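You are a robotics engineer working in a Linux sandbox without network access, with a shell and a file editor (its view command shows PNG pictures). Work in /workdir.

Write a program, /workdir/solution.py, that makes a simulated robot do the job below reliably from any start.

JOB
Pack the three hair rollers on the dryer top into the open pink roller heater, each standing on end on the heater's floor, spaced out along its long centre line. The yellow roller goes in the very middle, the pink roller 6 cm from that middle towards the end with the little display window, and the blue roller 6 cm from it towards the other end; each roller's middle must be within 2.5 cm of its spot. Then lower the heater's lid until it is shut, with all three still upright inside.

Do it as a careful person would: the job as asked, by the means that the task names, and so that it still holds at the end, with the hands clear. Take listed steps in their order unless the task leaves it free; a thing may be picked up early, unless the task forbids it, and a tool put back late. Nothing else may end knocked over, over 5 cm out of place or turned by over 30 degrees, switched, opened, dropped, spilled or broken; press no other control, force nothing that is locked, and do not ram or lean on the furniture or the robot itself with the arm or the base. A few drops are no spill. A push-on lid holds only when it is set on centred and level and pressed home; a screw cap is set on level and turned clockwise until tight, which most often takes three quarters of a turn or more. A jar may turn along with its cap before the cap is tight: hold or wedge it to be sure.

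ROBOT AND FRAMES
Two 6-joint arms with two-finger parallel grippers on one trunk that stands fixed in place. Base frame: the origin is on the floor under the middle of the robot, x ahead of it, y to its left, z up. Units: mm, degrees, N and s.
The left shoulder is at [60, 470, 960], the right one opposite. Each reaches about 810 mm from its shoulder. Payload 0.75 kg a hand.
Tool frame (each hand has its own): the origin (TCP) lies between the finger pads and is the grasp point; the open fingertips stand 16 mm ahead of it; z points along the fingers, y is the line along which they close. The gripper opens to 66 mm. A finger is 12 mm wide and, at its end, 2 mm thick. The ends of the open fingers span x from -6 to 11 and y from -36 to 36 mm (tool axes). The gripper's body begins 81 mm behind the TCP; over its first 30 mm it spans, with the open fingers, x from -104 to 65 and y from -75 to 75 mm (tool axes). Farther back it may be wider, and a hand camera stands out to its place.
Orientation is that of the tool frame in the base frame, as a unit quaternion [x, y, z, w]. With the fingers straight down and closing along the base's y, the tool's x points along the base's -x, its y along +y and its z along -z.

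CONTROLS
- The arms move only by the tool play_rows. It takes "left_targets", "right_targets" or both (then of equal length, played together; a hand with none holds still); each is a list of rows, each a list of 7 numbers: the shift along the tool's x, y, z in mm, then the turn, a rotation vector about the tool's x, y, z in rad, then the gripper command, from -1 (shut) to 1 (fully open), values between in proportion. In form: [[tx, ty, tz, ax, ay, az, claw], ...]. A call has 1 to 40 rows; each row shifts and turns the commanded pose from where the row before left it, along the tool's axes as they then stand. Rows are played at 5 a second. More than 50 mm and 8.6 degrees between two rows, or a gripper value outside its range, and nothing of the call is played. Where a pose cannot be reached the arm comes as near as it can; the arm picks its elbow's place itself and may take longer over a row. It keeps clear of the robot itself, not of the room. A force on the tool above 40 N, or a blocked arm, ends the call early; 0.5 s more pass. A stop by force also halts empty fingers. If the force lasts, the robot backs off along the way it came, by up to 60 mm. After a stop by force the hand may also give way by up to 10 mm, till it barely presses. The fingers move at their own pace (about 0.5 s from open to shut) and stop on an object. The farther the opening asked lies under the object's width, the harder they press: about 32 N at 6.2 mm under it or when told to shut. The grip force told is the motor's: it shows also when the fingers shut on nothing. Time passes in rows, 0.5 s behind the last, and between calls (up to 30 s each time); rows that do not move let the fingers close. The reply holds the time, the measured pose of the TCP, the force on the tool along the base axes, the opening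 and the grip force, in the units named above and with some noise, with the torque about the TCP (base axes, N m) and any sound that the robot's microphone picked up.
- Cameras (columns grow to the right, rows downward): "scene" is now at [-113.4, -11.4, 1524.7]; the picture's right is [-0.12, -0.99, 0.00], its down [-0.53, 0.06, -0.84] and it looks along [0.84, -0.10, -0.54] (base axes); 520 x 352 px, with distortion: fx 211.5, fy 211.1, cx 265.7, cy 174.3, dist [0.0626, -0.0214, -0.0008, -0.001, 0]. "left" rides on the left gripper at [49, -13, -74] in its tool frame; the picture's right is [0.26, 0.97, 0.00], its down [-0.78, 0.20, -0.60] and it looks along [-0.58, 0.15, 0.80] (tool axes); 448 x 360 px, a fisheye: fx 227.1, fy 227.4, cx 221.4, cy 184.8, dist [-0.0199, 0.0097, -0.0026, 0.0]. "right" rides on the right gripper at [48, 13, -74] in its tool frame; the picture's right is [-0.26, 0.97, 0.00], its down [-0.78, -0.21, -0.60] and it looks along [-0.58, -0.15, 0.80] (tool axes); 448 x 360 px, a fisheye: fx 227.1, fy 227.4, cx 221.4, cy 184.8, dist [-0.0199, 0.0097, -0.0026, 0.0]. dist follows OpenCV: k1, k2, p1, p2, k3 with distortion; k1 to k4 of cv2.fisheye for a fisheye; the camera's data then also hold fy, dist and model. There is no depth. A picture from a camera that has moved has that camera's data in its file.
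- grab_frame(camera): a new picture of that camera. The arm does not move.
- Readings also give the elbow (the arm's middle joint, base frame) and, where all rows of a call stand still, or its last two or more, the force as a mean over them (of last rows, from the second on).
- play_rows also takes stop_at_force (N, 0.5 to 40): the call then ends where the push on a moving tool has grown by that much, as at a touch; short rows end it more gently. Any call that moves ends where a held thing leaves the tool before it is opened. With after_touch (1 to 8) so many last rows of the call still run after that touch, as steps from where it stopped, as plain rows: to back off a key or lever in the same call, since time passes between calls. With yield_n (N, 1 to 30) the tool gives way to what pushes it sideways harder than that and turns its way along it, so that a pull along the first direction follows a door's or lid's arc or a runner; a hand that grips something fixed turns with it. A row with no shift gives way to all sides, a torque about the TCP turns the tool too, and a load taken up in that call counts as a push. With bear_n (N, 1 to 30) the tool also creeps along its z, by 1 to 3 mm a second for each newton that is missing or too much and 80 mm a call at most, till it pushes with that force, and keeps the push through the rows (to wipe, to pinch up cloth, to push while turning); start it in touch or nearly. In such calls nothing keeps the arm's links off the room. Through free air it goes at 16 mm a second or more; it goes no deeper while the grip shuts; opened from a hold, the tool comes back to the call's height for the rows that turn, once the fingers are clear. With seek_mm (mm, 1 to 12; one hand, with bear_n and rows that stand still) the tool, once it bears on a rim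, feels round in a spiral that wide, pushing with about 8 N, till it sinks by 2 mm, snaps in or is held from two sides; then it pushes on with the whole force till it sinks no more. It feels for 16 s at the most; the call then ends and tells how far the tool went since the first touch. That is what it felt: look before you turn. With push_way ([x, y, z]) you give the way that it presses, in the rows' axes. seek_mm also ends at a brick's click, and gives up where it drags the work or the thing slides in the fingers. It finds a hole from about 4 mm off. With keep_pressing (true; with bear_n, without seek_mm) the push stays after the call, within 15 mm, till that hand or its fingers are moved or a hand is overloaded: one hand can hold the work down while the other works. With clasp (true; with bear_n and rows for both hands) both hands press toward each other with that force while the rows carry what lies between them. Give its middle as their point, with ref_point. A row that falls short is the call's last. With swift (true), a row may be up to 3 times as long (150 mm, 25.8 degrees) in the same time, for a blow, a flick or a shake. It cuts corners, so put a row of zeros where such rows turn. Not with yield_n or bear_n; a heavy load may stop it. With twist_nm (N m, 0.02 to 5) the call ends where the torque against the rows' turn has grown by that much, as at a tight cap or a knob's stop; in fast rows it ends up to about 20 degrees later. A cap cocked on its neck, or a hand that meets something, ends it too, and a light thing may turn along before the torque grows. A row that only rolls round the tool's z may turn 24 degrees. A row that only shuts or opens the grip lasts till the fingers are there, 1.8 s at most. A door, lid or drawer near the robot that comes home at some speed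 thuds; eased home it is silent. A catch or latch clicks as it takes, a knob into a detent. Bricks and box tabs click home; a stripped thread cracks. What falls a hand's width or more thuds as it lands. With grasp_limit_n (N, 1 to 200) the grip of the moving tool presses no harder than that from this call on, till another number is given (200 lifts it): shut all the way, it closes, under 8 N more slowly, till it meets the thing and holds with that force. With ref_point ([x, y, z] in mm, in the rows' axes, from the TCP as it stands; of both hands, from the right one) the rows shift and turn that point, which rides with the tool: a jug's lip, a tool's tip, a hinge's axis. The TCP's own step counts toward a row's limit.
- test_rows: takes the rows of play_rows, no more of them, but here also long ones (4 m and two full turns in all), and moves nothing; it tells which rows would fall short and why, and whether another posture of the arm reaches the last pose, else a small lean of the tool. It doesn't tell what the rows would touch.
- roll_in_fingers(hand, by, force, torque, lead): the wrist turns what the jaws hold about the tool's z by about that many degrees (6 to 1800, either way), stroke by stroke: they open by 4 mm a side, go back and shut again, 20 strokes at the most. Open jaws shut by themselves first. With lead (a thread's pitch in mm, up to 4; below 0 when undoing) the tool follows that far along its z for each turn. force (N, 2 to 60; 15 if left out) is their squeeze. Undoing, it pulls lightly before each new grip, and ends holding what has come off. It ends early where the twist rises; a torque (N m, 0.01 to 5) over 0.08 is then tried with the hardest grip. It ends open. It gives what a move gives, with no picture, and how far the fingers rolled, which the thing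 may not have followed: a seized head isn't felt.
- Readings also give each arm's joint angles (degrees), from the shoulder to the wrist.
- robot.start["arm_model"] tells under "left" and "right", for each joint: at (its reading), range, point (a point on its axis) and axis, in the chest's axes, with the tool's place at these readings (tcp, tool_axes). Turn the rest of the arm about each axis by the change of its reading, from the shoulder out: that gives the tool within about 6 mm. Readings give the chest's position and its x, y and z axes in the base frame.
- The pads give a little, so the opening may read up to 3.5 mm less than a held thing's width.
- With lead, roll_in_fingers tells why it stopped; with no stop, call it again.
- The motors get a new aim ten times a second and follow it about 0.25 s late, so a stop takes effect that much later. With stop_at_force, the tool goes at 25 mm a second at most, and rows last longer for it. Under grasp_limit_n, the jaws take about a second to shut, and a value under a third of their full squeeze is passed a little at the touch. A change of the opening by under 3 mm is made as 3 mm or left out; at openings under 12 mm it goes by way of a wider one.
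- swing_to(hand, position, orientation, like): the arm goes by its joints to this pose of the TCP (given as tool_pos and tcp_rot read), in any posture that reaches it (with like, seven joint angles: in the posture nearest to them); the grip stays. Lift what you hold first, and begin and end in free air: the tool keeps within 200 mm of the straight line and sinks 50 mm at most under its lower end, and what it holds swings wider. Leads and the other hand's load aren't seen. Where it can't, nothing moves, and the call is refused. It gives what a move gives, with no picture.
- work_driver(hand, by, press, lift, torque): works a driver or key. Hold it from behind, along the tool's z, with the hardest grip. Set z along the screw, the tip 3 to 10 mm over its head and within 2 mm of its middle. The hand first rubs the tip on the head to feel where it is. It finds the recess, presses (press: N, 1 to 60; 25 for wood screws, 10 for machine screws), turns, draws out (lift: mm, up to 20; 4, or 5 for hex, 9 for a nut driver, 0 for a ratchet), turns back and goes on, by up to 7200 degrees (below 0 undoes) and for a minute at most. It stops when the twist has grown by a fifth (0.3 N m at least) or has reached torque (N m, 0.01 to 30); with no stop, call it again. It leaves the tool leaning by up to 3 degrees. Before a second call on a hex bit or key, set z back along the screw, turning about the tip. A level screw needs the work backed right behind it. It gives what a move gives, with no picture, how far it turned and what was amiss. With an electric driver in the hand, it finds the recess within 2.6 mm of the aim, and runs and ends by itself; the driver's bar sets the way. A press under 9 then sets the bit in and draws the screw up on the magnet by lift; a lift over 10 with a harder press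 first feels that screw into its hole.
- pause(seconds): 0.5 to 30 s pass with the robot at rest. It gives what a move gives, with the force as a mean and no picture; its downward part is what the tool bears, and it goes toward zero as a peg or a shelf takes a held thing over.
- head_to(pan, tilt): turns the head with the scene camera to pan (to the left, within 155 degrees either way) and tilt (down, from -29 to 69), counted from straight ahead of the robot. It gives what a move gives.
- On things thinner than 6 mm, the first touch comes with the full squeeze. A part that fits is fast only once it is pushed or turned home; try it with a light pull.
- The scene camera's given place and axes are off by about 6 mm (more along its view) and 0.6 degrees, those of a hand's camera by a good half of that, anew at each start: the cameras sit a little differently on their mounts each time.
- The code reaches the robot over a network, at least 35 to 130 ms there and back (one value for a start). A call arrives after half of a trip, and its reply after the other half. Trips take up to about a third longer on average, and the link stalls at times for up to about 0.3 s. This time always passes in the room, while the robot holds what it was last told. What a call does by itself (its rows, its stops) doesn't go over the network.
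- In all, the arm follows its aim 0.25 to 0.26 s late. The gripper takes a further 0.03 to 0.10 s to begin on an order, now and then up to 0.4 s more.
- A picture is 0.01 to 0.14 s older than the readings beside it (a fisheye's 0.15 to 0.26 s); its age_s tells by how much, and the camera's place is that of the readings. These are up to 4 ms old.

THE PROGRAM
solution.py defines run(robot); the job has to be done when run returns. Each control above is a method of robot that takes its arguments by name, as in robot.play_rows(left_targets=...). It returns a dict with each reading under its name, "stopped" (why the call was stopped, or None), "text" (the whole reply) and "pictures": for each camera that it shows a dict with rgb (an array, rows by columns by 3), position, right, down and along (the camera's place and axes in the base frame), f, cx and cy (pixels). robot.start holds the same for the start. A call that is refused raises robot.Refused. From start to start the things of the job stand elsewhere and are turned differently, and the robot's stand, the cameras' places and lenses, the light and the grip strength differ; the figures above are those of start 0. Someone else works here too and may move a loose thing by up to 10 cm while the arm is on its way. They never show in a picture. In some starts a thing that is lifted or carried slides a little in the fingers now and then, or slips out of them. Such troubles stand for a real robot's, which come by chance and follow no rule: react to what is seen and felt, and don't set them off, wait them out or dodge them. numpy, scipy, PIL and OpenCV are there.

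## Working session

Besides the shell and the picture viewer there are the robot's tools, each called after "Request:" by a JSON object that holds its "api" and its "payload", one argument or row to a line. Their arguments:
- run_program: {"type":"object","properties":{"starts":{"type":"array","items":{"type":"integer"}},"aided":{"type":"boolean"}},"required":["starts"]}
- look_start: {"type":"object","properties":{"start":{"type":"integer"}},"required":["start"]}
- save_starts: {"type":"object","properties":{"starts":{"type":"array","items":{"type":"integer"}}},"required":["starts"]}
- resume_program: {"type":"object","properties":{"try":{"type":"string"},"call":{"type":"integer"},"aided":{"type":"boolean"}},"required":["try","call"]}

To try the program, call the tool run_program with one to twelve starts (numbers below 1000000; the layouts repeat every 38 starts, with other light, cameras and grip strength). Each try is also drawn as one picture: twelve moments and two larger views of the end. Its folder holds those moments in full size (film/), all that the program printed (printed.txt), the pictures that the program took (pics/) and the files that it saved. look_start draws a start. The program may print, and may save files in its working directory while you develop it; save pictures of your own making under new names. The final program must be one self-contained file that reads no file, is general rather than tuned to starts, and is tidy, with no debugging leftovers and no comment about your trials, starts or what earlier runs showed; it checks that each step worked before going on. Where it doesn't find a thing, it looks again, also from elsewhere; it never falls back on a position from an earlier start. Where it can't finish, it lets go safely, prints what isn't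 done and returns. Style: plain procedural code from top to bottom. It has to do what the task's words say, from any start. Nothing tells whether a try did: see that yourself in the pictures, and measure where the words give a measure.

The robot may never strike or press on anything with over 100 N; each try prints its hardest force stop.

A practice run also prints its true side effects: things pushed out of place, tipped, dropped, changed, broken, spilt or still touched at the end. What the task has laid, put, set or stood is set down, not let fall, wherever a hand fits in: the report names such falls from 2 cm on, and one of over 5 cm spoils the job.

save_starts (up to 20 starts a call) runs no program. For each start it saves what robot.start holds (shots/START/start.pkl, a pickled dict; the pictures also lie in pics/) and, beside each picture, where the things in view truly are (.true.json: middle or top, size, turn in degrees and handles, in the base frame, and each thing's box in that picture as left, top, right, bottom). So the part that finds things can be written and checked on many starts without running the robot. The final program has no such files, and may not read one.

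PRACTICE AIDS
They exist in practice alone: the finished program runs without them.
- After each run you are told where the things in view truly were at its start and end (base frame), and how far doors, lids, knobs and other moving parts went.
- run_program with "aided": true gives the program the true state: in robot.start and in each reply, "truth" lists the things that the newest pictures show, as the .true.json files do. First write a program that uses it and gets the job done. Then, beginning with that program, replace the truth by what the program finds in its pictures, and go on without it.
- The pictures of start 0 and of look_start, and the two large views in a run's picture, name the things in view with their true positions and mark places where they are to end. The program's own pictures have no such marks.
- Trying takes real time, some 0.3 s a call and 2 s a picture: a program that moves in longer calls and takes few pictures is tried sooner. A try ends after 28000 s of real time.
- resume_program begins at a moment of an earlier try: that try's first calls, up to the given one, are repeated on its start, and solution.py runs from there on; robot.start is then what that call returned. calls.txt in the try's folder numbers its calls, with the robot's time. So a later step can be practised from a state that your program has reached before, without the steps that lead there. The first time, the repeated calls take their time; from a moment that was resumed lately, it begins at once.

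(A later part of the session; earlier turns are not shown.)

View /workdir/tmp/m.png

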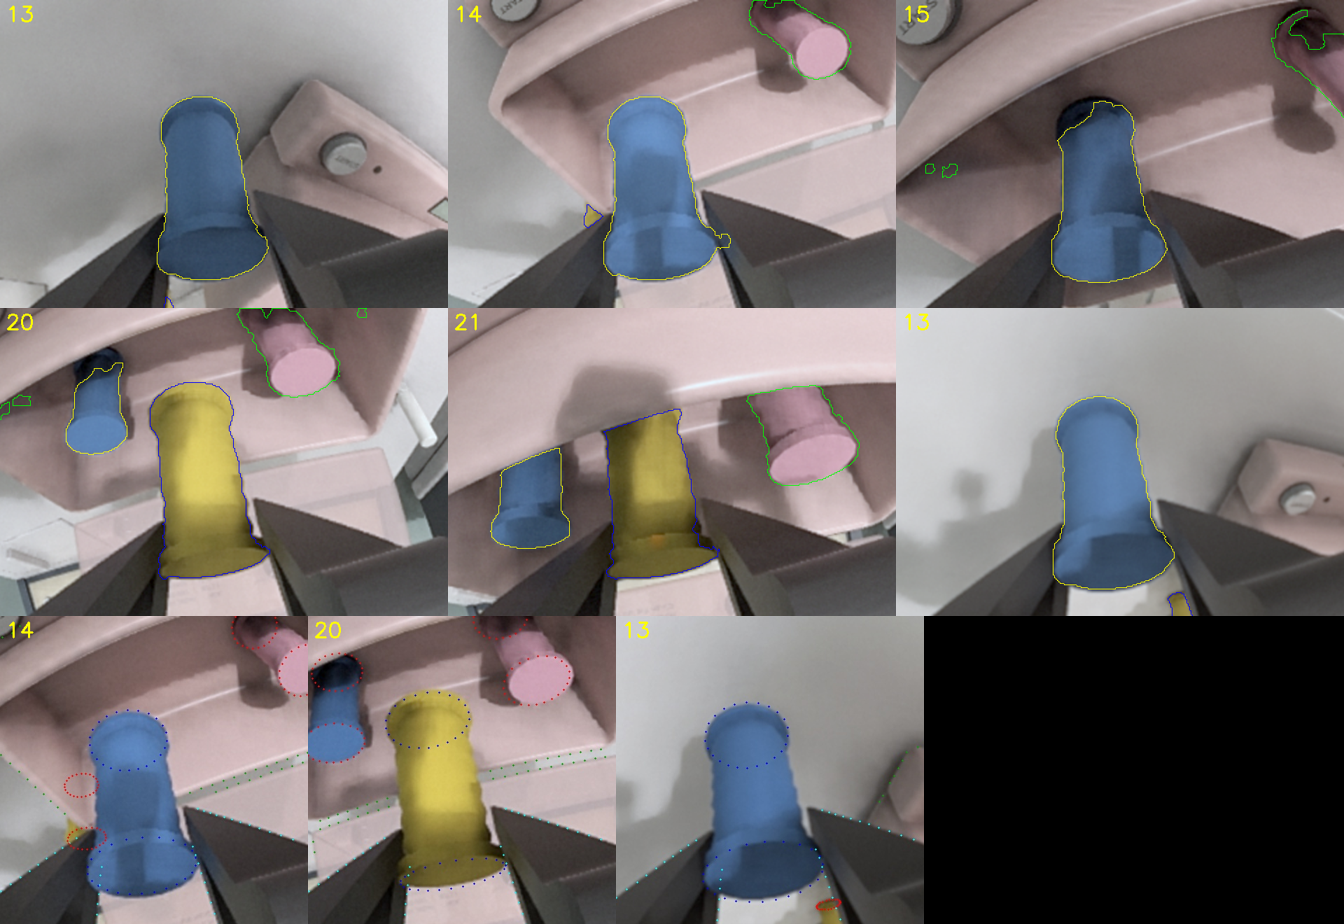

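```bash
cd /workdir && wc -l src/* && cat src/a_const.py src/b_geom.py
```

```text
   73 src/a_const.py
  155 src/b_geom.py
  300 src/c_vision.py
  200 src/d_look.py
  151 src/e_move.py
  185 src/f_plan.py
  301 src/g_steps.py
   23 src/y_run.py
   38 src/z_debug.py
 1426 total
"""Packs the three hair rollers into the roller heater and shuts its lid.

Places are in the heater's frame, in mm and degrees: the origin lies on the dryer top under the
middle of the tub, x points to the hinge, y to the end with the display and z up. Each arm finds
its own relation to that frame by fitting the heater's outline in the pictures of its hand camera.
"""
from functools import lru_cache
from itertools import product

import cv2
import numpy as np
from scipy.ndimage import map_coordinates
from scipy.optimize import least_squares

X, Y, Z = np.eye(3)

# The arms. Joints: waist, shoulder, elbow, forearm roll, wrist pitch, wrist roll.
SHOULDERS = {"left": np.array([60.0, 470.0, 960.0]), "right": np.array([60.0, -470.0, 960.0])}
UPPER_ARM, FOREARM, WRIST_TO_TCP, ELBOW_OFFSET, LINK_RADIUS = 305.94, 300.0, 200.0, 11.31, 42.0
JOINT_LOW = np.array([-100.0, -60.0, 16.0, -168.0, 18.0, -170.0])
JOINT_HIGH = np.array([100.0, 79.0, 150.0, 168.0, 122.0, 170.0])
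# How far a joint's command leads its reading: six sags, then six frictions. Their doubt and their
# drift go on with six numbers for the shift and turn of the commanded pose itself.
LEAD = np.array([0, -1.4, -0.3, 0, -0.06, 0, 0.12, 1.1, 0.31, 0.11, 0.15, 0.12])
LEAD_DOUBT = np.array([0.05, 0.1, 0.15, 0.1, 0.1, 0.05, 0.03, 0.15, 0.08, 0.03, 0.04, 0.03, 1, 1, 1, 0.15, 0.15, 0.15])
LEAD_DRIFT = np.array([9, 36, 18, 18, 18, 18, 0, 39, 12, 0, 0, 0, 115, 115, 115, 12, 12, 12]) / 1000
# An arm's calibration: joint offsets, the hand's offset, the heater's place and its yaw.
CALIBRATION_DOUBT = np.array([1, 1, 1, 3, 3, 3, 2.5, 2.5, 2.5, 12, 12, 6, 2.5])
CALIBRATION_DRIFT = np.array([0.1, 0.15, 0.15, 0.4, 0.4, 0.4, 0.3, 0.3, 0.3, 0.5, 0.5, 0.5, 0.05])
CALIBRATION_JOLT = np.array([0, 0, 0, 0, 0, 0, 0, 0, 0, 12, 12, 0, 4])
# Sections of a finger: z, lowest x, highest x and thickness, in the tool's axes.
FINGER = np.array([[16, -4, 9, 2.5], [-26, -17, 20, 20.5], [-42, -25, 25, 26], [-50, -28, 27, 27],
                   [-58, -23, 23, 28], [-76, -22, 22, 28]])
HAND_BLOCKS = [((-24, -75, -105), (24, 75, -78)), ((24, -26, -90), (65, 26, -66)),
               ((-104, -21, -135), (-24, 21, -90))]

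# The heater. The lid's parts are in its own axes: out from the hinge, along the hinge, upward.
DRYER_HEIGHT = 915.0
TUB = ((-55.3, -100, 5.6), (55.3, 100, 89))
TUB_SHADE = ((-50, -95, 0), (50, 95, 55))
LEDGE = ((-95.3, -100, 4), (-50, 100, 36.6))
LID_PLATE = ((0.4, -99.7, -1.7), (110, 99.7, 2.8))
LID_TAB = ((105, -29.1, -3.2), (126.2, 29.1, 3.8))
HINGE = np.array([55.0, 0.0, 94.0])
DISPLAY, DISPLAY_HALF = np.array([-76.4, 60.0, 37.3]), (8.9, 25.9)
BUTTON, BUTTON_RADIUS = np.array([-76.0, -75.0, 37.8]), 13.2
TUB_FLOOR, LID_OPEN = 16.0, 100
# Boxes that the arms keep out of: the tub's four walls, its floor and the ledge with its button;
HEATER_PARTS = np.array([
    [(-55, -96, 0), (-50, 96, 89)], [(50, -96, 0), (55, 96, 89)],
    [(-51, -100, 0), (51, -95, 89)], [(-51, 95, 0), (51, 100, 89)],
    [(-55, -100, 0), (55, 100, TUB_FLOOR)], [(-96, -100, 0), (-50, 100, 44)]], float)
# the dryer, its panel, the side wall, the cabinets, the lip balm and the cord.
ROOM_PARTS = np.array([
    [(-260, -900, -500), (900, 900, 0)], [(330, -900, 0), (900, 900, 900)],
    [(-100, -900, 0), (900, -470, 900)], [(50, -900, 470), (900, 900, 900)],
    [(100, 170, 0), (120, 190, 68)], [(215, -200, 0), (300, -60, 30)]], float)
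WORKSPACE = ((-260, -470, 0), (340, 400, 90))

# The rollers. A tint is (red - green, blue - green) over the brightest channel; each roller's has
# a spread, and weights that give 1 on the roller and about 0 on the dryer and the heater.
ROLLER_RADIUS, ROLLER_LENGTH = 15.7, 60.0
SPOTS = {"pink": np.array([0.0, 60.0]), "blue": np.array([0.0, -60.0]), "yellow": np.zeros(2)}
TINTS = {"pink": ((0.28, 0.08), 0.14, (2.2, 5.6)), "blue": ((-0.24, 0.34), 0.2, (-1.3, 2.0)),
         "yellow": ((0.12, -0.56), 0.25, (-0.3, -1.85))}
# A roller is held with this point of the pads on its axis, a little under its top. Only a hand that
# leans little fits into the tub; one that leans more grips deeper, and is followed by a regrasp.
GRIP_POINT, GRIP_FORCE = np.array([2.5, 0.0, 4.0]), 20.0
GRIP_DEPTHS = {lean: 7.0 if lean <= 40 else 11.0 for lean in range(20, 76, 5)}
TUB_LEANS = range(20, 41, 5)
PICK_GAP, NARROW_GAP, RELEASE_GAP, AMPLE_ROOM = 50, 41, 39, 7.5
# The lid is led by fingers astride its side edge, this far out from the hinge and in from the edge.
FINGERTIP, LID_HOLD, LID_INSET, LID_GAP = np.array([2.5, 0.0, 16.0]), 90.0, 14.0, 13


# ---------------------------------------------------------------- geometry and kinematics

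def unit(v):
    return v / (np.linalg.norm(v, axis=-1, keepdims=True) + 1e-12)


def spin(axis, angle):
    return cv2.Rodrigues(np.radians(angle) * np.asarray(axis, float))[0]


def rotation_vector(rotation):
    return cv2.Rodrigues(np.ascontiguousarray(rotation))[0].ravel()


def angle_between(a, b):
    return np.degrees(np.arctan2(np.linalg.norm(np.cross(a, b)), a @ b))


def swing(a, b):
    """The smallest rotation that takes direction a to direction b."""
    return spin(unit(np.cross(a, b)), angle_between(a, b))


def aim(heading, lean):
    """Tool axes with the fingers leaning from straight down towards a heading."""
    return spin(Z, heading) @ spin(Y, 180 - lean)


def forward(hand, q):
    """The TCP, the tool's axes and the elbow in the base frame."""
    upper = spin(Z, q[0]) @ spin(Y, q[1])
    fore = upper @ spin(Y, q[2])
    tool = fore @ spin(Z, q[3]) @ spin(Y, q[4]) @ spin(Z, q[5])
    elbow = SHOULDERS[hand] + UPPER_ARM * upper[:, 2]
    return elbow + FOREARM * fore[:, 2] + WRIST_TO_TCP * tool[:, 2], tool, elbow


def jacobian(hand, q):
    """How the tool shifts and turns with each joint."""
    tcp, tool, _ = forward(hand, q)
    poses = [forward(hand, q + step)[:2] for step in 0.01 * np.eye(6)]
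    return np.array([np.r_[at - tcp, np.degrees(rotation_vector(axes @ tool.T))] for at, axes in poses]).T / 0.01


def inverse(hand, tcp, tool):
    wrist = tcp - WRIST_TO_TCP * tool[:, 2] - SHOULDERS[hand]
    cosine = (wrist @ wrist - UPPER_ARM ** 2 - FOREARM ** 2) / (2 * UPPER_ARM * FOREARM)
    bend = np.arccos(np.clip(cosine, -1, 1))
    lift = (np.arctan2(np.hypot(wrist[0], wrist[1]), wrist[2])
            - np.arctan2(FOREARM * np.sin(bend), UPPER_ARM + FOREARM * np.cos(bend)))
    q = np.degrees([np.arctan2(wrist[1], wrist[0]), lift, bend])
    m = (spin(Z, q[0]) @ spin(Y, q[1] + q[2])).T @ tool
    return np.r_[q, np.degrees([np.arctan2(m[1, 2], m[0, 2]), np.arccos(np.clip(m[2, 2], -1, 1)),
                                np.arctan2(m[2, 1], -m[2, 0])])]


def true_pose(arm, q, calibration=None):
    """Where the TCP, the tool's axes and the elbow really are, in the heater's frame."""
    c = arm["calibration"] if calibration is None else calibration
    tcp, tool, elbow = forward(arm["hand"], q + c[:6])
    back = spin(Z, -c[12])
    return back @ (tcp + tool @ c[6:9] - c[9:12]), back @ tool, back @ (elbow - c[9:12])


def joints_for(arm, tcp, tool, give=0):
    """Joint readings that put the tool at a pose, or None. It may tilt by `give` to reach it."""
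    c = arm["calibration"]
    turn = spin(Z, c[12])
    tcp, tool = turn @ tcp + c[9:12], turn @ tool
    outward = unit(np.cross(tool[:, 2], tcp - SHOULDERS[arm["hand"]]))
    for tilt in range(give + 1):
        tilted = spin(outward, tilt) @ tool
        q = inverse(arm["hand"], tcp - tilted @ c[6:9], tilted) - c[:6]
        if np.all(q >= JOINT_LOW) and np.all(q <= JOINT_HIGH):
            return q
    return None


def lid_axes(angle):
    return spin(Y, angle) * [-1, 1, 1]


def heater_boxes(lid):
    """Origin, axes and corners of the tub, the ledge, the lid's plate and its tab."""
    frames = [(np.zeros(3), np.eye(3))] * 2 + [(HINGE, lid_axes(lid))] * 2
    return [(*frame, *np.array(box, float)) for frame, box in zip(frames, (TUB, LEDGE, LID_PLATE, LID_TAB))]


def roller_rims(centre, axis, count=36):
    angles = np.linspace(0, 2 * np.pi, count, endpoint=False)
    ring = ROLLER_RADIUS * np.c_[np.cos(angles), np.sin(angles), np.zeros(count)]
    rims = np.r_[ring + Z * ROLLER_LENGTH / 2, ring - Z * ROLLER_LENGTH / 2]
    return centre + rims @ swing(Z, axis).T


def rectangle(x0, x1, y0, y1, z, pitch):
    xs, ys = (np.linspace(a, b, int((b - a) / pitch) + 2) for a, b in ((x0, x1), (y0, y1)))
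    return [(x, y, z) for x in xs for y in (y0, y1)] + [(x, y, z) for x in (x0, x1) for y in ys[1:-1]]


@lru_cache(maxsize=None)
def finger_points(gap):
    """Points on the finger on the tool's +y side."""
    points = []
    for z in np.r_[16:-40:-4, -40:-77:-9]:
        x0, x1, thickness = (np.interp(-z, -FINGER[:, 0], FINGER[:, k]) for k in (1, 2, 3))
        points += rectangle(x0, x1, gap / 2, gap / 2 + thickness, z, 9)
    return np.array(points)


@lru_cache(maxsize=None)
def hand_points(gap):
    blocks = [point for low, high in HAND_BLOCKS for z in np.linspace(low[2], high[2], 3)
              for point in rectangle(low[0], high[0], low[1], high[1], z, 11)]
    return np.r_[finger_points(gap), finger_points(gap) * [1, -1, 1], blocks]


def box_distance(points, low, high):
    outside = np.moveaxis(np.maximum(low - points, points - high), -1, 0).copy()
    return np.sqrt((np.maximum(outside, 0) ** 2).sum(0)) + np.minimum(outside.max(0), 0)


def obstacles(job, but=None):
    """The boxes (as origins, axes, low and high corners) and the rollers to keep clear of."""
    boxes = [(np.zeros(3), np.eye(3), *box) for box in HEATER_PARTS] + heater_boxes(job["lid"])[2:]
    boxes += [(*job["room"], *box) for box in ROOM_PARTS]
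    return ([np.array(column) for column in zip(*boxes)],
            [roller for colour, roller in job["rollers"].items() if colour != but])


def obstacle_distance(points, things):
    """How far each point is from the nearest of these things."""
    (origins, axes, lows, highs), rollers = things
    distances = list(box_distance((points - origins[:, None]) @ axes, lows[:, None], highs[:, None]))
    half = np.array([ROLLER_RADIUS, ROLLER_LENGTH / 2])
    for centre, axis in rollers:
        along = (points - centre) @ axis
        across = np.linalg.norm(points - centre - along[:, None] * axis, axis=1)
        distances.append(box_distance(np.c_[across, along], -half, half))
    return np.min(distances, axis=0)


def clearance(arm, q, gap, things, load=None):
    """The room left around the hand, its load and the forearm in a posture."""
    tcp, tool, elbow = true_pose(arm, q)
    points = hand_points(round(gap))
    if load is not None:
        points = np.r_[points, roller_rims(*load, 12)]
    wrist = tcp - WRIST_TO_TCP * tool[:, 2]
    links = np.r_[np.linspace(tcp - 130 * tool[:, 2], wrist, 4), np.linspace(wrist, elbow, 12)]
    distances = obstacle_distance(np.r_[links, tcp + points @ tool.T], things)
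    distances[:len(links)] -= LINK_RADIUS
    return distances.min()
```

```bash
cd /workdir && cat src/c_vision.py src/d_look.py
```

```text
# ---------------------------------------------------------------- pictures

def view_of(picture):
    """A camera: its lens, its place and, as columns, the picture's right, down and along."""
    axes = np.array([picture["right"], picture["down"], picture["along"]], float).T
    return {"lens": picture, "at": np.array(picture["position"], float), "axes": axes}


def placed(view, origin, axes):
    """The same camera when the frame it is given in stands at origin with these axes."""
    return {"lens": view["lens"], "at": origin + axes @ view["at"], "axes": axes @ view["axes"]}


def project(view, points):
    lens, k = view["lens"], view["lens"]["dist"]
    c = (points - view["at"]) @ view["axes"]
    if lens["model"] == "fisheye":
        radius = np.hypot(c[:, 0], c[:, 1]) + 1e-9
        t = np.arctan2(radius, c[:, 2])
        flat = c[:, :2] * (t * np.polyval([k[3], k[2], k[1], k[0], 1], t * t) / radius)[:, None]
    else:
        a, b = np.clip(c[:, :2] / np.maximum(c[:, 2:], 1e-6), -1.6, 1.6).T
        r2 = a * a + b * b
        scale = np.polyval([k[4], k[1], k[0], 1], r2)
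        flat = np.c_[a * scale + 2 * k[2] * a * b + k[3] * (r2 + 2 * a * a),
                     b * scale + k[2] * (r2 + 2 * b * b) + 2 * k[3] * a * b]
    return flat * [lens["f"], lens["fy"]] + [lens["cx"], lens["cy"]]


def pixel_rays(view):
    """The direction in which each pixel looks."""
    lens, k = view["lens"], view["lens"]["dist"]
    rows, columns = np.indices(lens["rgb"].shape[:2])
    x, y = (columns - lens["cx"]) / lens["f"], (rows - lens["cy"]) / lens["fy"]
    if lens["model"] == "fisheye":
        t = radius = np.hypot(x, y) + 1e-9
        for _ in range(5):
            t = radius / np.polyval([k[3], k[2], k[1], k[0], 1], t * t)
        rays = np.dstack([x * np.sin(t) / radius, y * np.sin(t) / radius, np.cos(t)])
    else:
        a, b = x, y
        for _ in range(6):
            r2 = a * a + b * b
            scale = np.polyval([k[4], k[1], k[0], 1], r2)
            a, b = ((x - 2 * k[2] * a * b - k[3] * (r2 + 2 * a * a)) / scale,
                    (y - k[2] * (r2 + 2 * b * b) - 2 * k[3] * a * b) / scale)
        rays = unit(np.dstack([a, b, np.ones_like(a)]))
    return rays @ view["axes"].T


def at_height(eye, rays, z):
    return eye + rays * ((z - eye[2]) / np.minimum(rays[..., 2:], -1e-3))


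def ray_hits(eye, rays, box):
    """In lengths of each ray, how far it goes before it enters the box (inf if never)."""
    origin, axes, low, high = box
    start, way = (eye - origin) @ axes, rays @ axes + 1e-12
    a, b = (low - start) / way, (high - start) / way
    enter, leave = np.minimum(a, b).max(-1), np.maximum(a, b).min(-1)
    return np.where((enter < leave) & (leave > 0), enter, np.inf)


def sample(image, pixels):
    return map_coordinates(image, [pixels[..., 1], pixels[..., 0]], output=float, order=1)


def blur(image, sigma):
    return cv2.GaussianBlur(image.astype(np.float32), (0, 0), sigma)


def grow(mask, size):
    return cv2.dilate(mask.astype(np.uint8), np.ones((size, size), np.uint8)) > 0


def white_of(pixels):
    """The commonest colour among bright pixels, or None if there are too few."""
    pixels = pixels[(pixels.max(1) < 250) & (pixels.min(1) > 70)].astype(float)
    if len(pixels) < 2000:
        return None
    chroma = np.log(pixels[:, [0, 2]] / pixels[:, [1]])
    mode = np.median(chroma, axis=0)
    for width in (0.1, 0.06, 0.04, 0.04):
        mode = np.average(chroma, 0, np.exp(-((chroma - mode) ** 2).sum(1) / (2 * width ** 2)) + 1e-12)
    return np.exp([mode[0], 0, mode[1]])


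def tint_masks(image):
    """For each roller the pixels of its colour, out to where its tint has fallen by half."""
    smooth, masks = blur(image, 0.9), {}
    top = smooth.max(2)
    tint = (smooth[..., [0, 2]] - smooth[..., [1]]) / (top[..., None] + 3)
    for colour, (typical, spread, weights) in TINTS.items():
        strength = tint @ weights
        core = (np.linalg.norm(tint - typical, axis=2) < spread) & (strength > 0.62) & (top > 30)
        core = cv2.morphologyEx(core.astype(np.uint8), cv2.MORPH_OPEN, np.ones((3, 3), np.uint8))
        masks[colour] = grow(core, 5) & (strength > 0.52) & (top > 22)
    return masks


def pinkness(image):
    return np.clip(image @ [1, -1.5, 0.5] / (blur(image[..., 1], 4) + 15), -0.08, 0.35)


def blobs(mask, least):
    """The mask's largest patches."""
    count, labels, stats, _ = cv2.connectedComponentsWithStats(grow(mask, 3).astype(np.uint8))
    order = sorted(range(1, count), key=lambda k: -stats[k, cv2.CC_STAT_AREA])
    return [patch for patch in (mask & (labels == k) for k in order[:3]) if patch.sum() >= least]


def finger_mask(camera, gap):
    mask = np.zeros(camera["lens"]["rgb"].shape[:2], np.uint8)
    for side in (-1, 1):
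        pixels = project(camera, finger_points(round(gap)) * [1, side, 1])
        cv2.fillConvexPoly(mask, cv2.convexHull(pixels.round().astype(np.int32)), 1)
    return mask > 0


@lru_cache(maxsize=None)
def heater_edges(lid):
    """Rows along the heater's edges: point, direction, both faces' normals, rounding, box."""
    rows = []
    for index, (origin, axes, low, high) in enumerate(heater_boxes(lid)):
        for k, a, b in product(range(3), (-1, 1), (-1, 1)):
            i, j = [other for other in range(3) if other != k]
            rounding = (10.6 if k == 2 else 2.3 if b > 0 else 3.8, 6.4, 1.0, 1.0)[index]
            for along in np.arange(low[k] + 7, high[k] - 6, 7.0):
                point = np.zeros(3)
                point[k] = along
                point[i] = (high if a > 0 else low)[i] - a * rounding
                point[j] = (high if b > 0 else low)[j] - b * rounding
                rows.append(np.r_[origin + axes @ point, axes[:, k], a * axes[:, i], b * axes[:, j], rounding, index])
    for (along, across, k), side in product(((X, Y, 0), (Y, X, 1)), (-1, 1)):
        for step in np.arange(3 - DISPLAY_HALF[k], DISPLAY_HALF[k] - 2, 5.8):
            point = DISPLAY + step * along + side * DISPLAY_HALF[1 - k] * across
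            rows.append(np.r_[point, along, -side * across, -side * across, 0, -1])
    for angle in range(0, 360, 24):
        outward, along, _ = spin(Z, angle).T
        rows.append(np.r_[BUTTON + BUTTON_RADIUS * outward, along, -outward, -outward, 0, -1])
    return np.array(rows)


def heater_outline(view, lid):
    """Points where pink meets something else in this view, with their tangents and outward ways."""
    edges, eye = heater_edges(lid), view["at"]
    points, tangents, first, second = (edges[:, k:k + 3] for k in (0, 3, 6, 9))
    rounding, owner = edges[:, 12:13], edges[:, 13]
    sight = unit(points - eye)
    outward = unit(np.cross(tangents, sight))
    outward *= np.sign((outward * (first + second)).sum(1, keepdims=True))
    points = points + rounding * outward
    shown = np.where(owner >= 0, (sight * first).sum(1) * (sight * second).sum(1) < 0, sight[:, 2] < -0.3)
    beside = points + outward * 4 * np.linalg.norm(points - eye, axis=1, keepdims=True) / view["lens"]["f"]
    for index, box in enumerate(heater_boxes(lid)):
        unhidden = ray_hits(eye, points - eye, box) > 0.97
        against_room = np.isinf(ray_hits(eye, beside - eye, box))
        shown &= np.where(owner >= 0, (owner == index) | (unhidden & against_room), unhidden | (index == 1))
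    return points[shown], tangents[shown], outward[shown]


def finger_outline(view, gap):
    """The same for the two straight edges of each finger that stand against the room."""
    points, tangents, outward = [], [], []
    for side, (tip, root) in product((-1, 1), (((8, 3.3, 14), (16, 20.5, -26)), ((-2.7, 0.3, 14), (-16.9, 4.2, -26)))):
        tip, root, core = (np.array([tip, root, (-2, 10, -20)]) + Y * gap / 2) * [1, side, 1]
        normal = unit(np.cross(root - tip, tip - view["at"]))
        points += list(np.linspace(tip, root, 13)[1:])
        tangents += [unit(root - tip)] * 12
        outward += [normal * np.sign(normal @ (tip - core))] * 12
    return np.array(points), np.array(tangents), np.array(outward)


def outline_pixels(view, outline, usable):
    """The outline's points that fall on usable pixels, those pixels and their outward normals."""
    points, tangents, outward = outline
    pixels = project(view, points)
    normals = unit((project(view, points + tangents) - pixels)[:, ::-1] * [-1, 1])
    normals *= np.sign((normals * (project(view, points + outward) - pixels)).sum(1, keepdims=True))
    keep = sample(usable, pixels) > 0.9
    return points[keep], pixels[keep], normals[keep]


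def nearest_edges(image, usable, pixels, normals, reach):
    """Along each normal, the place where the image falls most steeply, and how clear that is."""
    steps = np.arange(-reach - 1, reach + 1.01, 0.5)
    line = pixels[:, None] + normals[:, None] * steps[:, None]
    sideways = (normals[:, ::-1] * [-2, 2])[:, None]
    profile = sum(sample(image, line + k * sideways) for k in (-1, 0, 1)) / 3
    known = sample(usable, line) > 0.9
    fall = (profile[:, :-4] - profile[:, 4:]) * (known[:, :-4] & known[:, 4:])
    steps = steps[2:-2]
    best = np.clip(np.argmax(fall * np.exp(-0.5 * (steps / reach) ** 2), axis=1), 1, len(steps) - 2)
    a, b, c = (fall[np.arange(len(best)), best + k] for k in (-1, 0, 1))
    shift = steps[best] + 0.5 * np.clip(0.5 * (a - c) / np.minimum(a - 2 * b + c, -1e-6), -1, 1)
    return pixels + normals * shift[:, None], np.clip((b - 0.015) / 0.05, 0, 1)


def pixel_slopes(view_at, state, points):
    """How the points' pixels change with each number of the state."""
    here = project(view_at(state), points)
    return np.stack([(project(view_at(state + step), points) - here) / 0.01
                     for step in 0.01 * np.eye(len(state))], axis=-1)


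def rough_fit(image, usable, view_at, outline_of, state, doubt):
    """Searches the ways in which the state is most in doubt for the best match of the outline."""
    view = view_at(state)
    points, pixels, normals = outline_pixels(view, outline_of(view), usable)
    root = np.linalg.cholesky(doubt)
    slopes = pixel_slopes(view_at, state, points) @ root
    _, sizes, ways = np.linalg.svd(slopes.reshape(-1, len(state)), full_matrices=False)
    counts = np.minimum(np.round(0.7 * sizes / np.sqrt(len(points))), 14)[:4].astype(int)
    counts[2:] = np.minimum(counts[2:], 3)
    grid = np.array(list(product(*[np.arange(-n, n + 1) * 2.5 / (n + 0.5) for n in counts])))
    tries = grid @ ways[:len(counts)]
    smooth = blur(image * usable, 2.5) / (blur(usable, 2.5) + 1e-3)
    down, right = np.gradient(smooth) * usable
    moved = pixels + np.einsum("pij,tj->tpi", slopes, tries)
    falls = -(sample(right, moved) * normals[:, 0] + sample(down, moved) * normals[:, 1])
    best = np.argmax(np.clip(falls, -0.01, 0.025).mean(1) - 0.0002 * (grid ** 2).sum(1))
    return state + root @ tries[best], smooth


def fit_outline(image, usable, view_at, outline_of, state, doubt):
    """Refines a state till its outline lies on the image's edges.

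    Returns the state, its covariance, how many points lie on an edge and how many are in view.
    """
    usable = usable.astype(np.float32)
    if len(outline_pixels(view_at(state), outline_of(view_at(state)), usable)[0]) < 20:
        return state, doubt, 0, 0
    fitted, smooth = rough_fit(image, usable, view_at, outline_of, state, doubt)
    sharp, prior = blur(image, 0.8), np.linalg.inv(doubt)
    for reach, spread in ((12, 5), (9, 3.5), (7, 2.5), (5, 1.8), (4, 1.3), (3, 1), (3, 0.8)):
        view = view_at(fitted)
        points, pixels, normals = outline_pixels(view, outline_of(view), usable)
        if len(points) < 12:
            return state, doubt, 0, 0
        targets, weights = nearest_edges(smooth if reach > 8 else sharp, usable, pixels, normals, reach)
        slopes = np.einsum("pij,pi->pj", pixel_slopes(view_at, fitted, points), normals)
        for _ in range(3):
            misses = ((project(view_at(fitted), points) - targets) * normals).sum(1)
            trust = weights / (1 + (misses / spread) ** 2) ** 2 / (2 * spread) ** 2
            covariance = np.linalg.inv(prior + slopes.T @ (slopes * trust[:, None]))
            fitted = fitted - covariance @ (slopes.T @ (trust * misses) + prior @ (fitted - state))
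    return fitted, covariance, int(((weights > 0.3) & (np.abs(misses) < 1.5)).sum()), len(points)


def fit_lid(image, usable, view, sigma):
    """The lid's angle at which the heater's outline lies best on the image's edges."""
    usable = usable.astype(np.float32)
    down, right = np.gradient(blur(image * usable, sigma) / (blur(usable, sigma) + 1e-3)) * usable

    def match(angle):
        _, pixels, normals = outline_pixels(view, heater_outline(view, angle), usable)
        falls = -sigma * (sample(right, pixels) * normals[:, 0] + sample(down, pixels) * normals[:, 1])
        return (np.clip(falls, 0, 0.04) - 0.015).sum()

    note("  lid scan", *["%d:%.2f" % (a, match(a)) for a in (0, 2, 4, 6, 8, 10, 12, 15, 20, 40, 70, 100)])  #DBG
    return max(range(LID_OPEN + 3), key=match)


def fit_roller(view, rays, hidden, screens, centre, axis, doubt):
    """Fits a roller's hull to the rays of a patch's border, starting from a centre and an axis.

    doubt holds the freedom of the centre and of the axis' turn along each of the frame's axes. Where
    the hull is hidden or behind one of the screens, the patch only has to stay inside it. Returns
    the roller, the miss in pixels, the share of the outline that was seen and the centre's doubt.
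    """
    eye, focal, doubt = view["at"], view["lens"]["f"], np.array(doubt, float)
    frame = swing(Z, unit(rays.mean(0)))
    angles = np.linspace(0, 2 * np.pi, 32, endpoint=False)
    ways = np.array([np.cos(angles), np.sin(angles)])

    def extents(directions):
        local = directions @ frame
        return focal * local[:, :2] / np.maximum(local[:, 2:], 1e-3) @ ways

    def roller(change):
        return centre + change[:3] * doubt[:3], spin(change[3:] * doubt[3:], 1) @ axis

    def misses(change):
        beyond = extents(roller_rims(*roller(change)) - eye).max(0) - measured
        return np.where(seen, beyond, np.minimum(beyond, 0))

    measured, change = extents(rays).max(0) + 0.3, np.zeros(6)
    for spread in (3.0, 1.0, 0.7):
        rims = roller_rims(*roller(change))
        corners = rims[extents(rims - eye).argmax(0)]
        seen = sample(1.0 - hidden, project(view, corners)) > 0.9
        for box in screens:
            seen &= ray_hits(eye, corners - eye, box) > 1
        fit = least_squares(lambda c: np.r_[np.arcsinh(misses(c) / spread), c], change, method="lm", max_nfev=150)
        change = fit.x
    miss = np.sqrt((misses(change) @ misses(change) + change @ change) / max(seen.sum(), 1))
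    vague = np.sqrt(np.diag(np.linalg.inv(fit.jac.T @ fit.jac))[:3] @ doubt[:3] ** 2)
    return roller(change), miss, seen.mean(), vague


# ---------------------------------------------------------------- finding things

def border_rays(patch, rays):
    return rays[patch & grow(~patch, 3)]


def in_tub(centre):
    return abs(centre[0]) < 50 and abs(centre[1]) < 95


def on_dryer(centre):
    beside_heater = box_distance(centre[:2], np.array([-95, -100]), np.array([55, 100])) > 5
    return beside_heater and box_distance(centre, *np.array(WORKSPACE)) < 0


def shift_of(before, after):
    """How far a roller's ends have moved."""
    tilt = np.linalg.norm(np.cross(before[1], after[1]))
    return np.linalg.norm(after[0] - before[0]) + tilt * ROLLER_LENGTH / 2


def screens(job, shade=True):
    """The boxes that can hide a roller: the heater's walls, ledge and lid, and the tub's dark depth."""
    boxes = [(low - 2, high + 2) for low, high in HEATER_PARTS[[0, 1, 2, 3, 5]]] + [TUB_SHADE] * shade
    return [(np.zeros(3), np.eye(3), *np.array(box)) for box in boxes] + heater_boxes(job["lid"])[2:]


def find_roller(job, view, rays, mask, hidden):
    """The roller that the mask shows and the doubt about its place, or None. Standing is likelier."""
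    postures = [(Z, ROLLER_LENGTH / 2, [80, 80, 1.5, 0.5, 0.5, 0])]
    postures += [(spin(Z, heading) @ X, ROLLER_RADIUS, [80, 80, 1.5, 0, 0, 60]) for heading in (0, 60, 120)]
    best, least, walls = None, 1.8, (obstacles(job)[0], [])
    for patch, (axis, height, doubt) in product(blobs(mask, 25), postures):
        standing = axis is Z
        for floor, raised, allowed in ((0, 0, on_dryer), (TUB_FLOOR, 0.6 * height, in_tub)):
            way = at_height(view["at"], unit(rays[patch].mean(0)), floor + height + raised) - view["at"]
            farthest = view["lens"]["f"] * np.sqrt(2 * ROLLER_RADIUS * ROLLER_LENGTH / patch.sum()) * 1.1
            guess = np.r_[(view["at"] + way * min(1, farthest / np.linalg.norm(way)))[:2], floor + height]
            if least < 0.9 or np.abs(guess[:2]).max() > (130 if floor else 520):
                continue
            (centre, lie), miss, share, vague = fit_roller(view, border_rays(patch, rays), hidden,
                                                           screens(job, standing), guess, axis, doubt)
            miss = miss if standing else 1.5 * miss + 0.3
            fits = allowed(centre) and (not floor or obstacle_distance(roller_rims(centre, lie), walls).min() > -7)
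            note("   try", patch.sum(), floor, axis, centre, lie.round(2), "%.2f %.2f %.1f" % (miss, share, vague), fits, level=2)  #DBG
            if miss < least and share > (0.3 if standing else 0.6) and fits:
                best = (centre, Z if standing else lie), 2 * vague + 0.01 * np.linalg.norm(centre - view["at"]) / share
                least = miss
    return best


def note_rollers(job, view, masks, hidden):
    """Updates the places of the loose rollers that a picture shows, and returns their colours."""
    rays, seen = pixel_rays(view), []
    near = np.isfinite(ray_hits(view["at"], rays, (*job["room"], *np.array(WORKSPACE))))
    for colour in sorted(set(SPOTS) - {arm["holds"] for arm in job["arms"].values()}):
        others = grow(np.any([mask for other, mask in masks.items() if other != colour], axis=0), 5)
        found = find_roller(job, view, rays, masks[colour] & near, hidden | others)
        if found is not None:
            (roller, vague), known = found, job["rollers"].get(colour)
            if known is None or vague < 1.3 * job["vague"][colour] or shift_of(known, roller) > 12 + 1.5 * vague:
                job["rollers"][colour], job["vague"][colour] = roller, vague
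            seen.append(colour)
            note("  saw", colour, roller[0], "" if roller[1] is Z else "LYING %s" % roller[1].round(2), "+-%.1f" % vague, "" if job["rollers"][colour] is roller else "(kept)")  #DBG
    return seen


def note_load(job, arm, view, mask, hidden):
    """Follows the held roller if it has slid or swung in the fingers. Returns whether it was seen."""
    tcp, tool, _ = true_pose(arm, arm["q"])
    before = tcp + tool @ arm["load"][0], tool @ arm["load"][1]
    freedoms = [([2, 2, 10, 1.5, 1.5, 1.5], 2.6), ([10, 10, 10, 25, 25, 25], 1.3)]
    for patch, (doubt, allowed) in product(blobs(mask, 400)[:1], freedoms):
        (centre, axis), miss, share, _ = fit_roller(view, border_rays(patch, pixel_rays(view)), hidden,
                                                    screens(job), *before, doubt)
        note("  load", "z %.0f" % before[0][2], "moved", centre - before[0], "tilt %.1f miss %.2f share %.2f" % (angle_between(axis, before[1]), miss, share))  #DBG
        swung = angle_between(axis, before[1]) > 6
        if miss < allowed and share > (0.45 if swung else 0.05):
            if swung or np.linalg.norm((centre - before[0]) * [0.7, 0.7, 1]) > 3.5:
                arm["load"] = tool.T @ (centre - tcp), tool.T @ axis if swung else arm["load"][1]
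                note("  LOAD CHANGED")  #DBG
            return True
    return False


def from_heater(view, heater):
    back = spin(Z, -heater[3])
    return placed(view, -back @ heater[:3], back)


def follow_heater(job, heater):
    """Carries what is known over into the heater's new frame, if the heater has been moved."""
    change = (heater - job.setdefault("heater", heater)) * [1, 1, 0, 1]
    if np.linalg.norm(change * [1, 1, 0, 2]) > 15:
        print("The heater has been moved.")
        origin, axes = -spin(Z, -heater[3]) @ change[:3], spin(Z, -change[3])
        job["heater"], job["room"] = heater, (origin + axes @ job["room"][0], axes @ job["room"][1])
        for colour, (centre, axis) in job["rollers"].items():
            if not in_tub(centre):
                job["rollers"][colour] = origin + axes @ centre, Z if axis is Z else axes @ axis
        for arm in job["arms"].values():
            arm["calibration"] = arm["calibration"] + np.r_[np.zeros(9), change]
            arm["doubt"] = arm["doubt"] + np.diag(CALIBRATION_JOLT ** 2)


def survey(job):
    """Finds the heater and the rollers with the head camera. Returns whether it found the heater."""
    picture = job["robot"].grab_frame(camera="scene")["pictures"]["scene"]
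    view = view_of(picture)
    rays = pixel_rays(view)
    ground = at_height(view["at"], rays, DRYER_HEIGHT)
    ahead = (ground[..., 0] > 250) & (np.abs(ground[..., 1]) < 600)
    white = white_of(picture["rgb"][ahead & (ground[..., 0] < 900)])
    if white is None:
        return False
    image = picture["rgb"] / white
    masks, pink, dark = tint_masks(image), pinkness(image), blur(image.max(2), 1) < 30
    usable = ~grow(masks["blue"] | masks["yellow"] | dark, 3)
    for patch in blobs((blur(pink, 1.5) > 0.08) & ahead & (ground[..., 0] < 1300) & usable, 500):
        middle = at_height(view["at"], unit(rays[patch].mean(0)), DRYER_HEIGHT + TUB[1][2])
        fits = [fit_outline(pink, usable, lambda state: from_heater(view, state),
                            lambda v: heater_outline(v, job["lid"]),
                            np.r_[middle[:2], DRYER_HEIGHT, yaw], np.diag([25, 25, 4, 10.0]) ** 2)
                for yaw in range(-80, 81, 20)]
        heater, _, matched, shown = max(fits, key=lambda fit: fit[2])
        note("scene", heater, matched, shown)  #DBG
        if matched > max(80, 0.7 * shown):
            follow_heater(job, heater)
            note_rollers(job, from_heater(view, heater), masks, grow(dark, 5))
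            job["lost"] = False
            return True
    return False


def measure_mount(arm, picture):
    """Finds from the fingers' edges how far the hand camera sits off its given place."""
    camera = dict(arm["camera"], lens=picture)
    darkness = -0.35 * np.log(picture["rgb"].mean(2) + 60)
    mount, _, matched, shown = fit_outline(darkness, np.ones(darkness.shape), lambda s: placed(camera, s, np.eye(3)),
                                           lambda v: finger_outline(v, arm["gap"]), np.zeros(3), np.eye(3) * 2.8 ** 2)
    note("  mount", mount, matched, shown)  #DBG
    if matched > 0.6 * shown > 0:
        arm["mount"], arm["mount known"] = mount, True


def take_picture(job, arm):
    """A white-balanced hand picture, the camera in the tool's axes and the pixels that show nothing."""
    picture = job["robot"].grab_frame(camera=arm["hand"])["pictures"][arm["hand"]]
    if not arm["mount known"] and arm["holds"] is None and arm["gap"] > 40:
        measure_mount(arm, picture)
    camera = placed(dict(arm["camera"], lens=picture), arm["mount"], np.eye(3))
    fingers = finger_mask(camera, arm["gap"])
    view = placed(camera, *true_pose(arm, arm["q"])[:2])
    rays = pixel_rays(view)
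    ground = at_height(view["at"], rays, 0)
    heater = (np.zeros(3), np.eye(3), np.array([-110, -115, 0]), np.array([90, 115, 220]))
    bare = (np.abs(ground[..., :2] - [60, -100]) < [230, 330]).all(2) & np.isinf(ray_hits(view["at"], rays, heater))
    white = white_of(picture["rgb"][bare & ~fingers])
    if white is not None:
        arm["white"] = white
    return picture["rgb"] / arm["white"], camera, grow(fingers | (blur(picture["rgb"].max(2), 1.5) < 24), 5)


def look(job, arm, lid_moved=False):
    """Updates the arm's calibration, its load and the rollers' places. Returns what it saw."""
    image, camera, hidden = take_picture(job, arm)
    masks, pink, seen = tint_masks(image), pinkness(image), []
    dump("looks", DEBUG["n"] + 1, dict(arm), dict(job["rollers"]), camera, job["lid"])  #DBG
    usable = ~grow(np.any([hidden] + [patch for colour in SPOTS for patch in blobs(masks[colour], 40)], axis=0), 9)

    def view_at(calibration):
        return placed(camera, *true_pose(arm, arm["q"], calibration)[:2])

    if lid_moved:
        job["lid"] = fit_lid(pink, usable, view_at(arm["calibration"]), 3.0)
    drift = np.diag(CALIBRATION_DRIFT ** 2) * np.clip(np.abs(arm["q"] - arm["looked from"]).max() / 20, 0.2, 2)
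    for jolt, least, share in ((0, 25, 0.6), (1, 60, 0.8)):
        calibration, doubt, matched, shown = fit_outline(
            pink, usable, view_at, lambda view: heater_outline(view, job["lid"]),
            arm["calibration"], arm["doubt"] + drift + jolt * np.diag(CALIBRATION_JOLT ** 2))
        note("  look", arm["hand"], "JOLT" * jolt, "%d/%d" % (matched, shown), "shift", true_pose(arm, arm["q"], calibration)[0] - true_pose(arm, arm["q"])[0], "cal", calibration)  #DBG
        if matched > max(least, share * shown):
            arm["calibration"], arm["doubt"], arm["looked from"] = calibration, doubt, arm["q"]
            seen.append("heater")
        if seen or shown < 60:
            break
    else:
        job["lost"] = True
    view = view_at(arm["calibration"])
    if lid_moved and "heater" in seen:
        job["lid"] = fit_lid(pink, usable, view, 1.2)
        note("  LID", job["lid"])  #DBG
    if arm["holds"] is not None and note_load(job, arm, view, masks[arm["holds"]], hidden):
        seen.append("load")
    if job["lid"] > 60 and not job["lost"]:
        seen += note_rollers(job, view, masks, hidden)
    draw(job, arm, image, camera, view, usable)  #DBG
    return seen
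```

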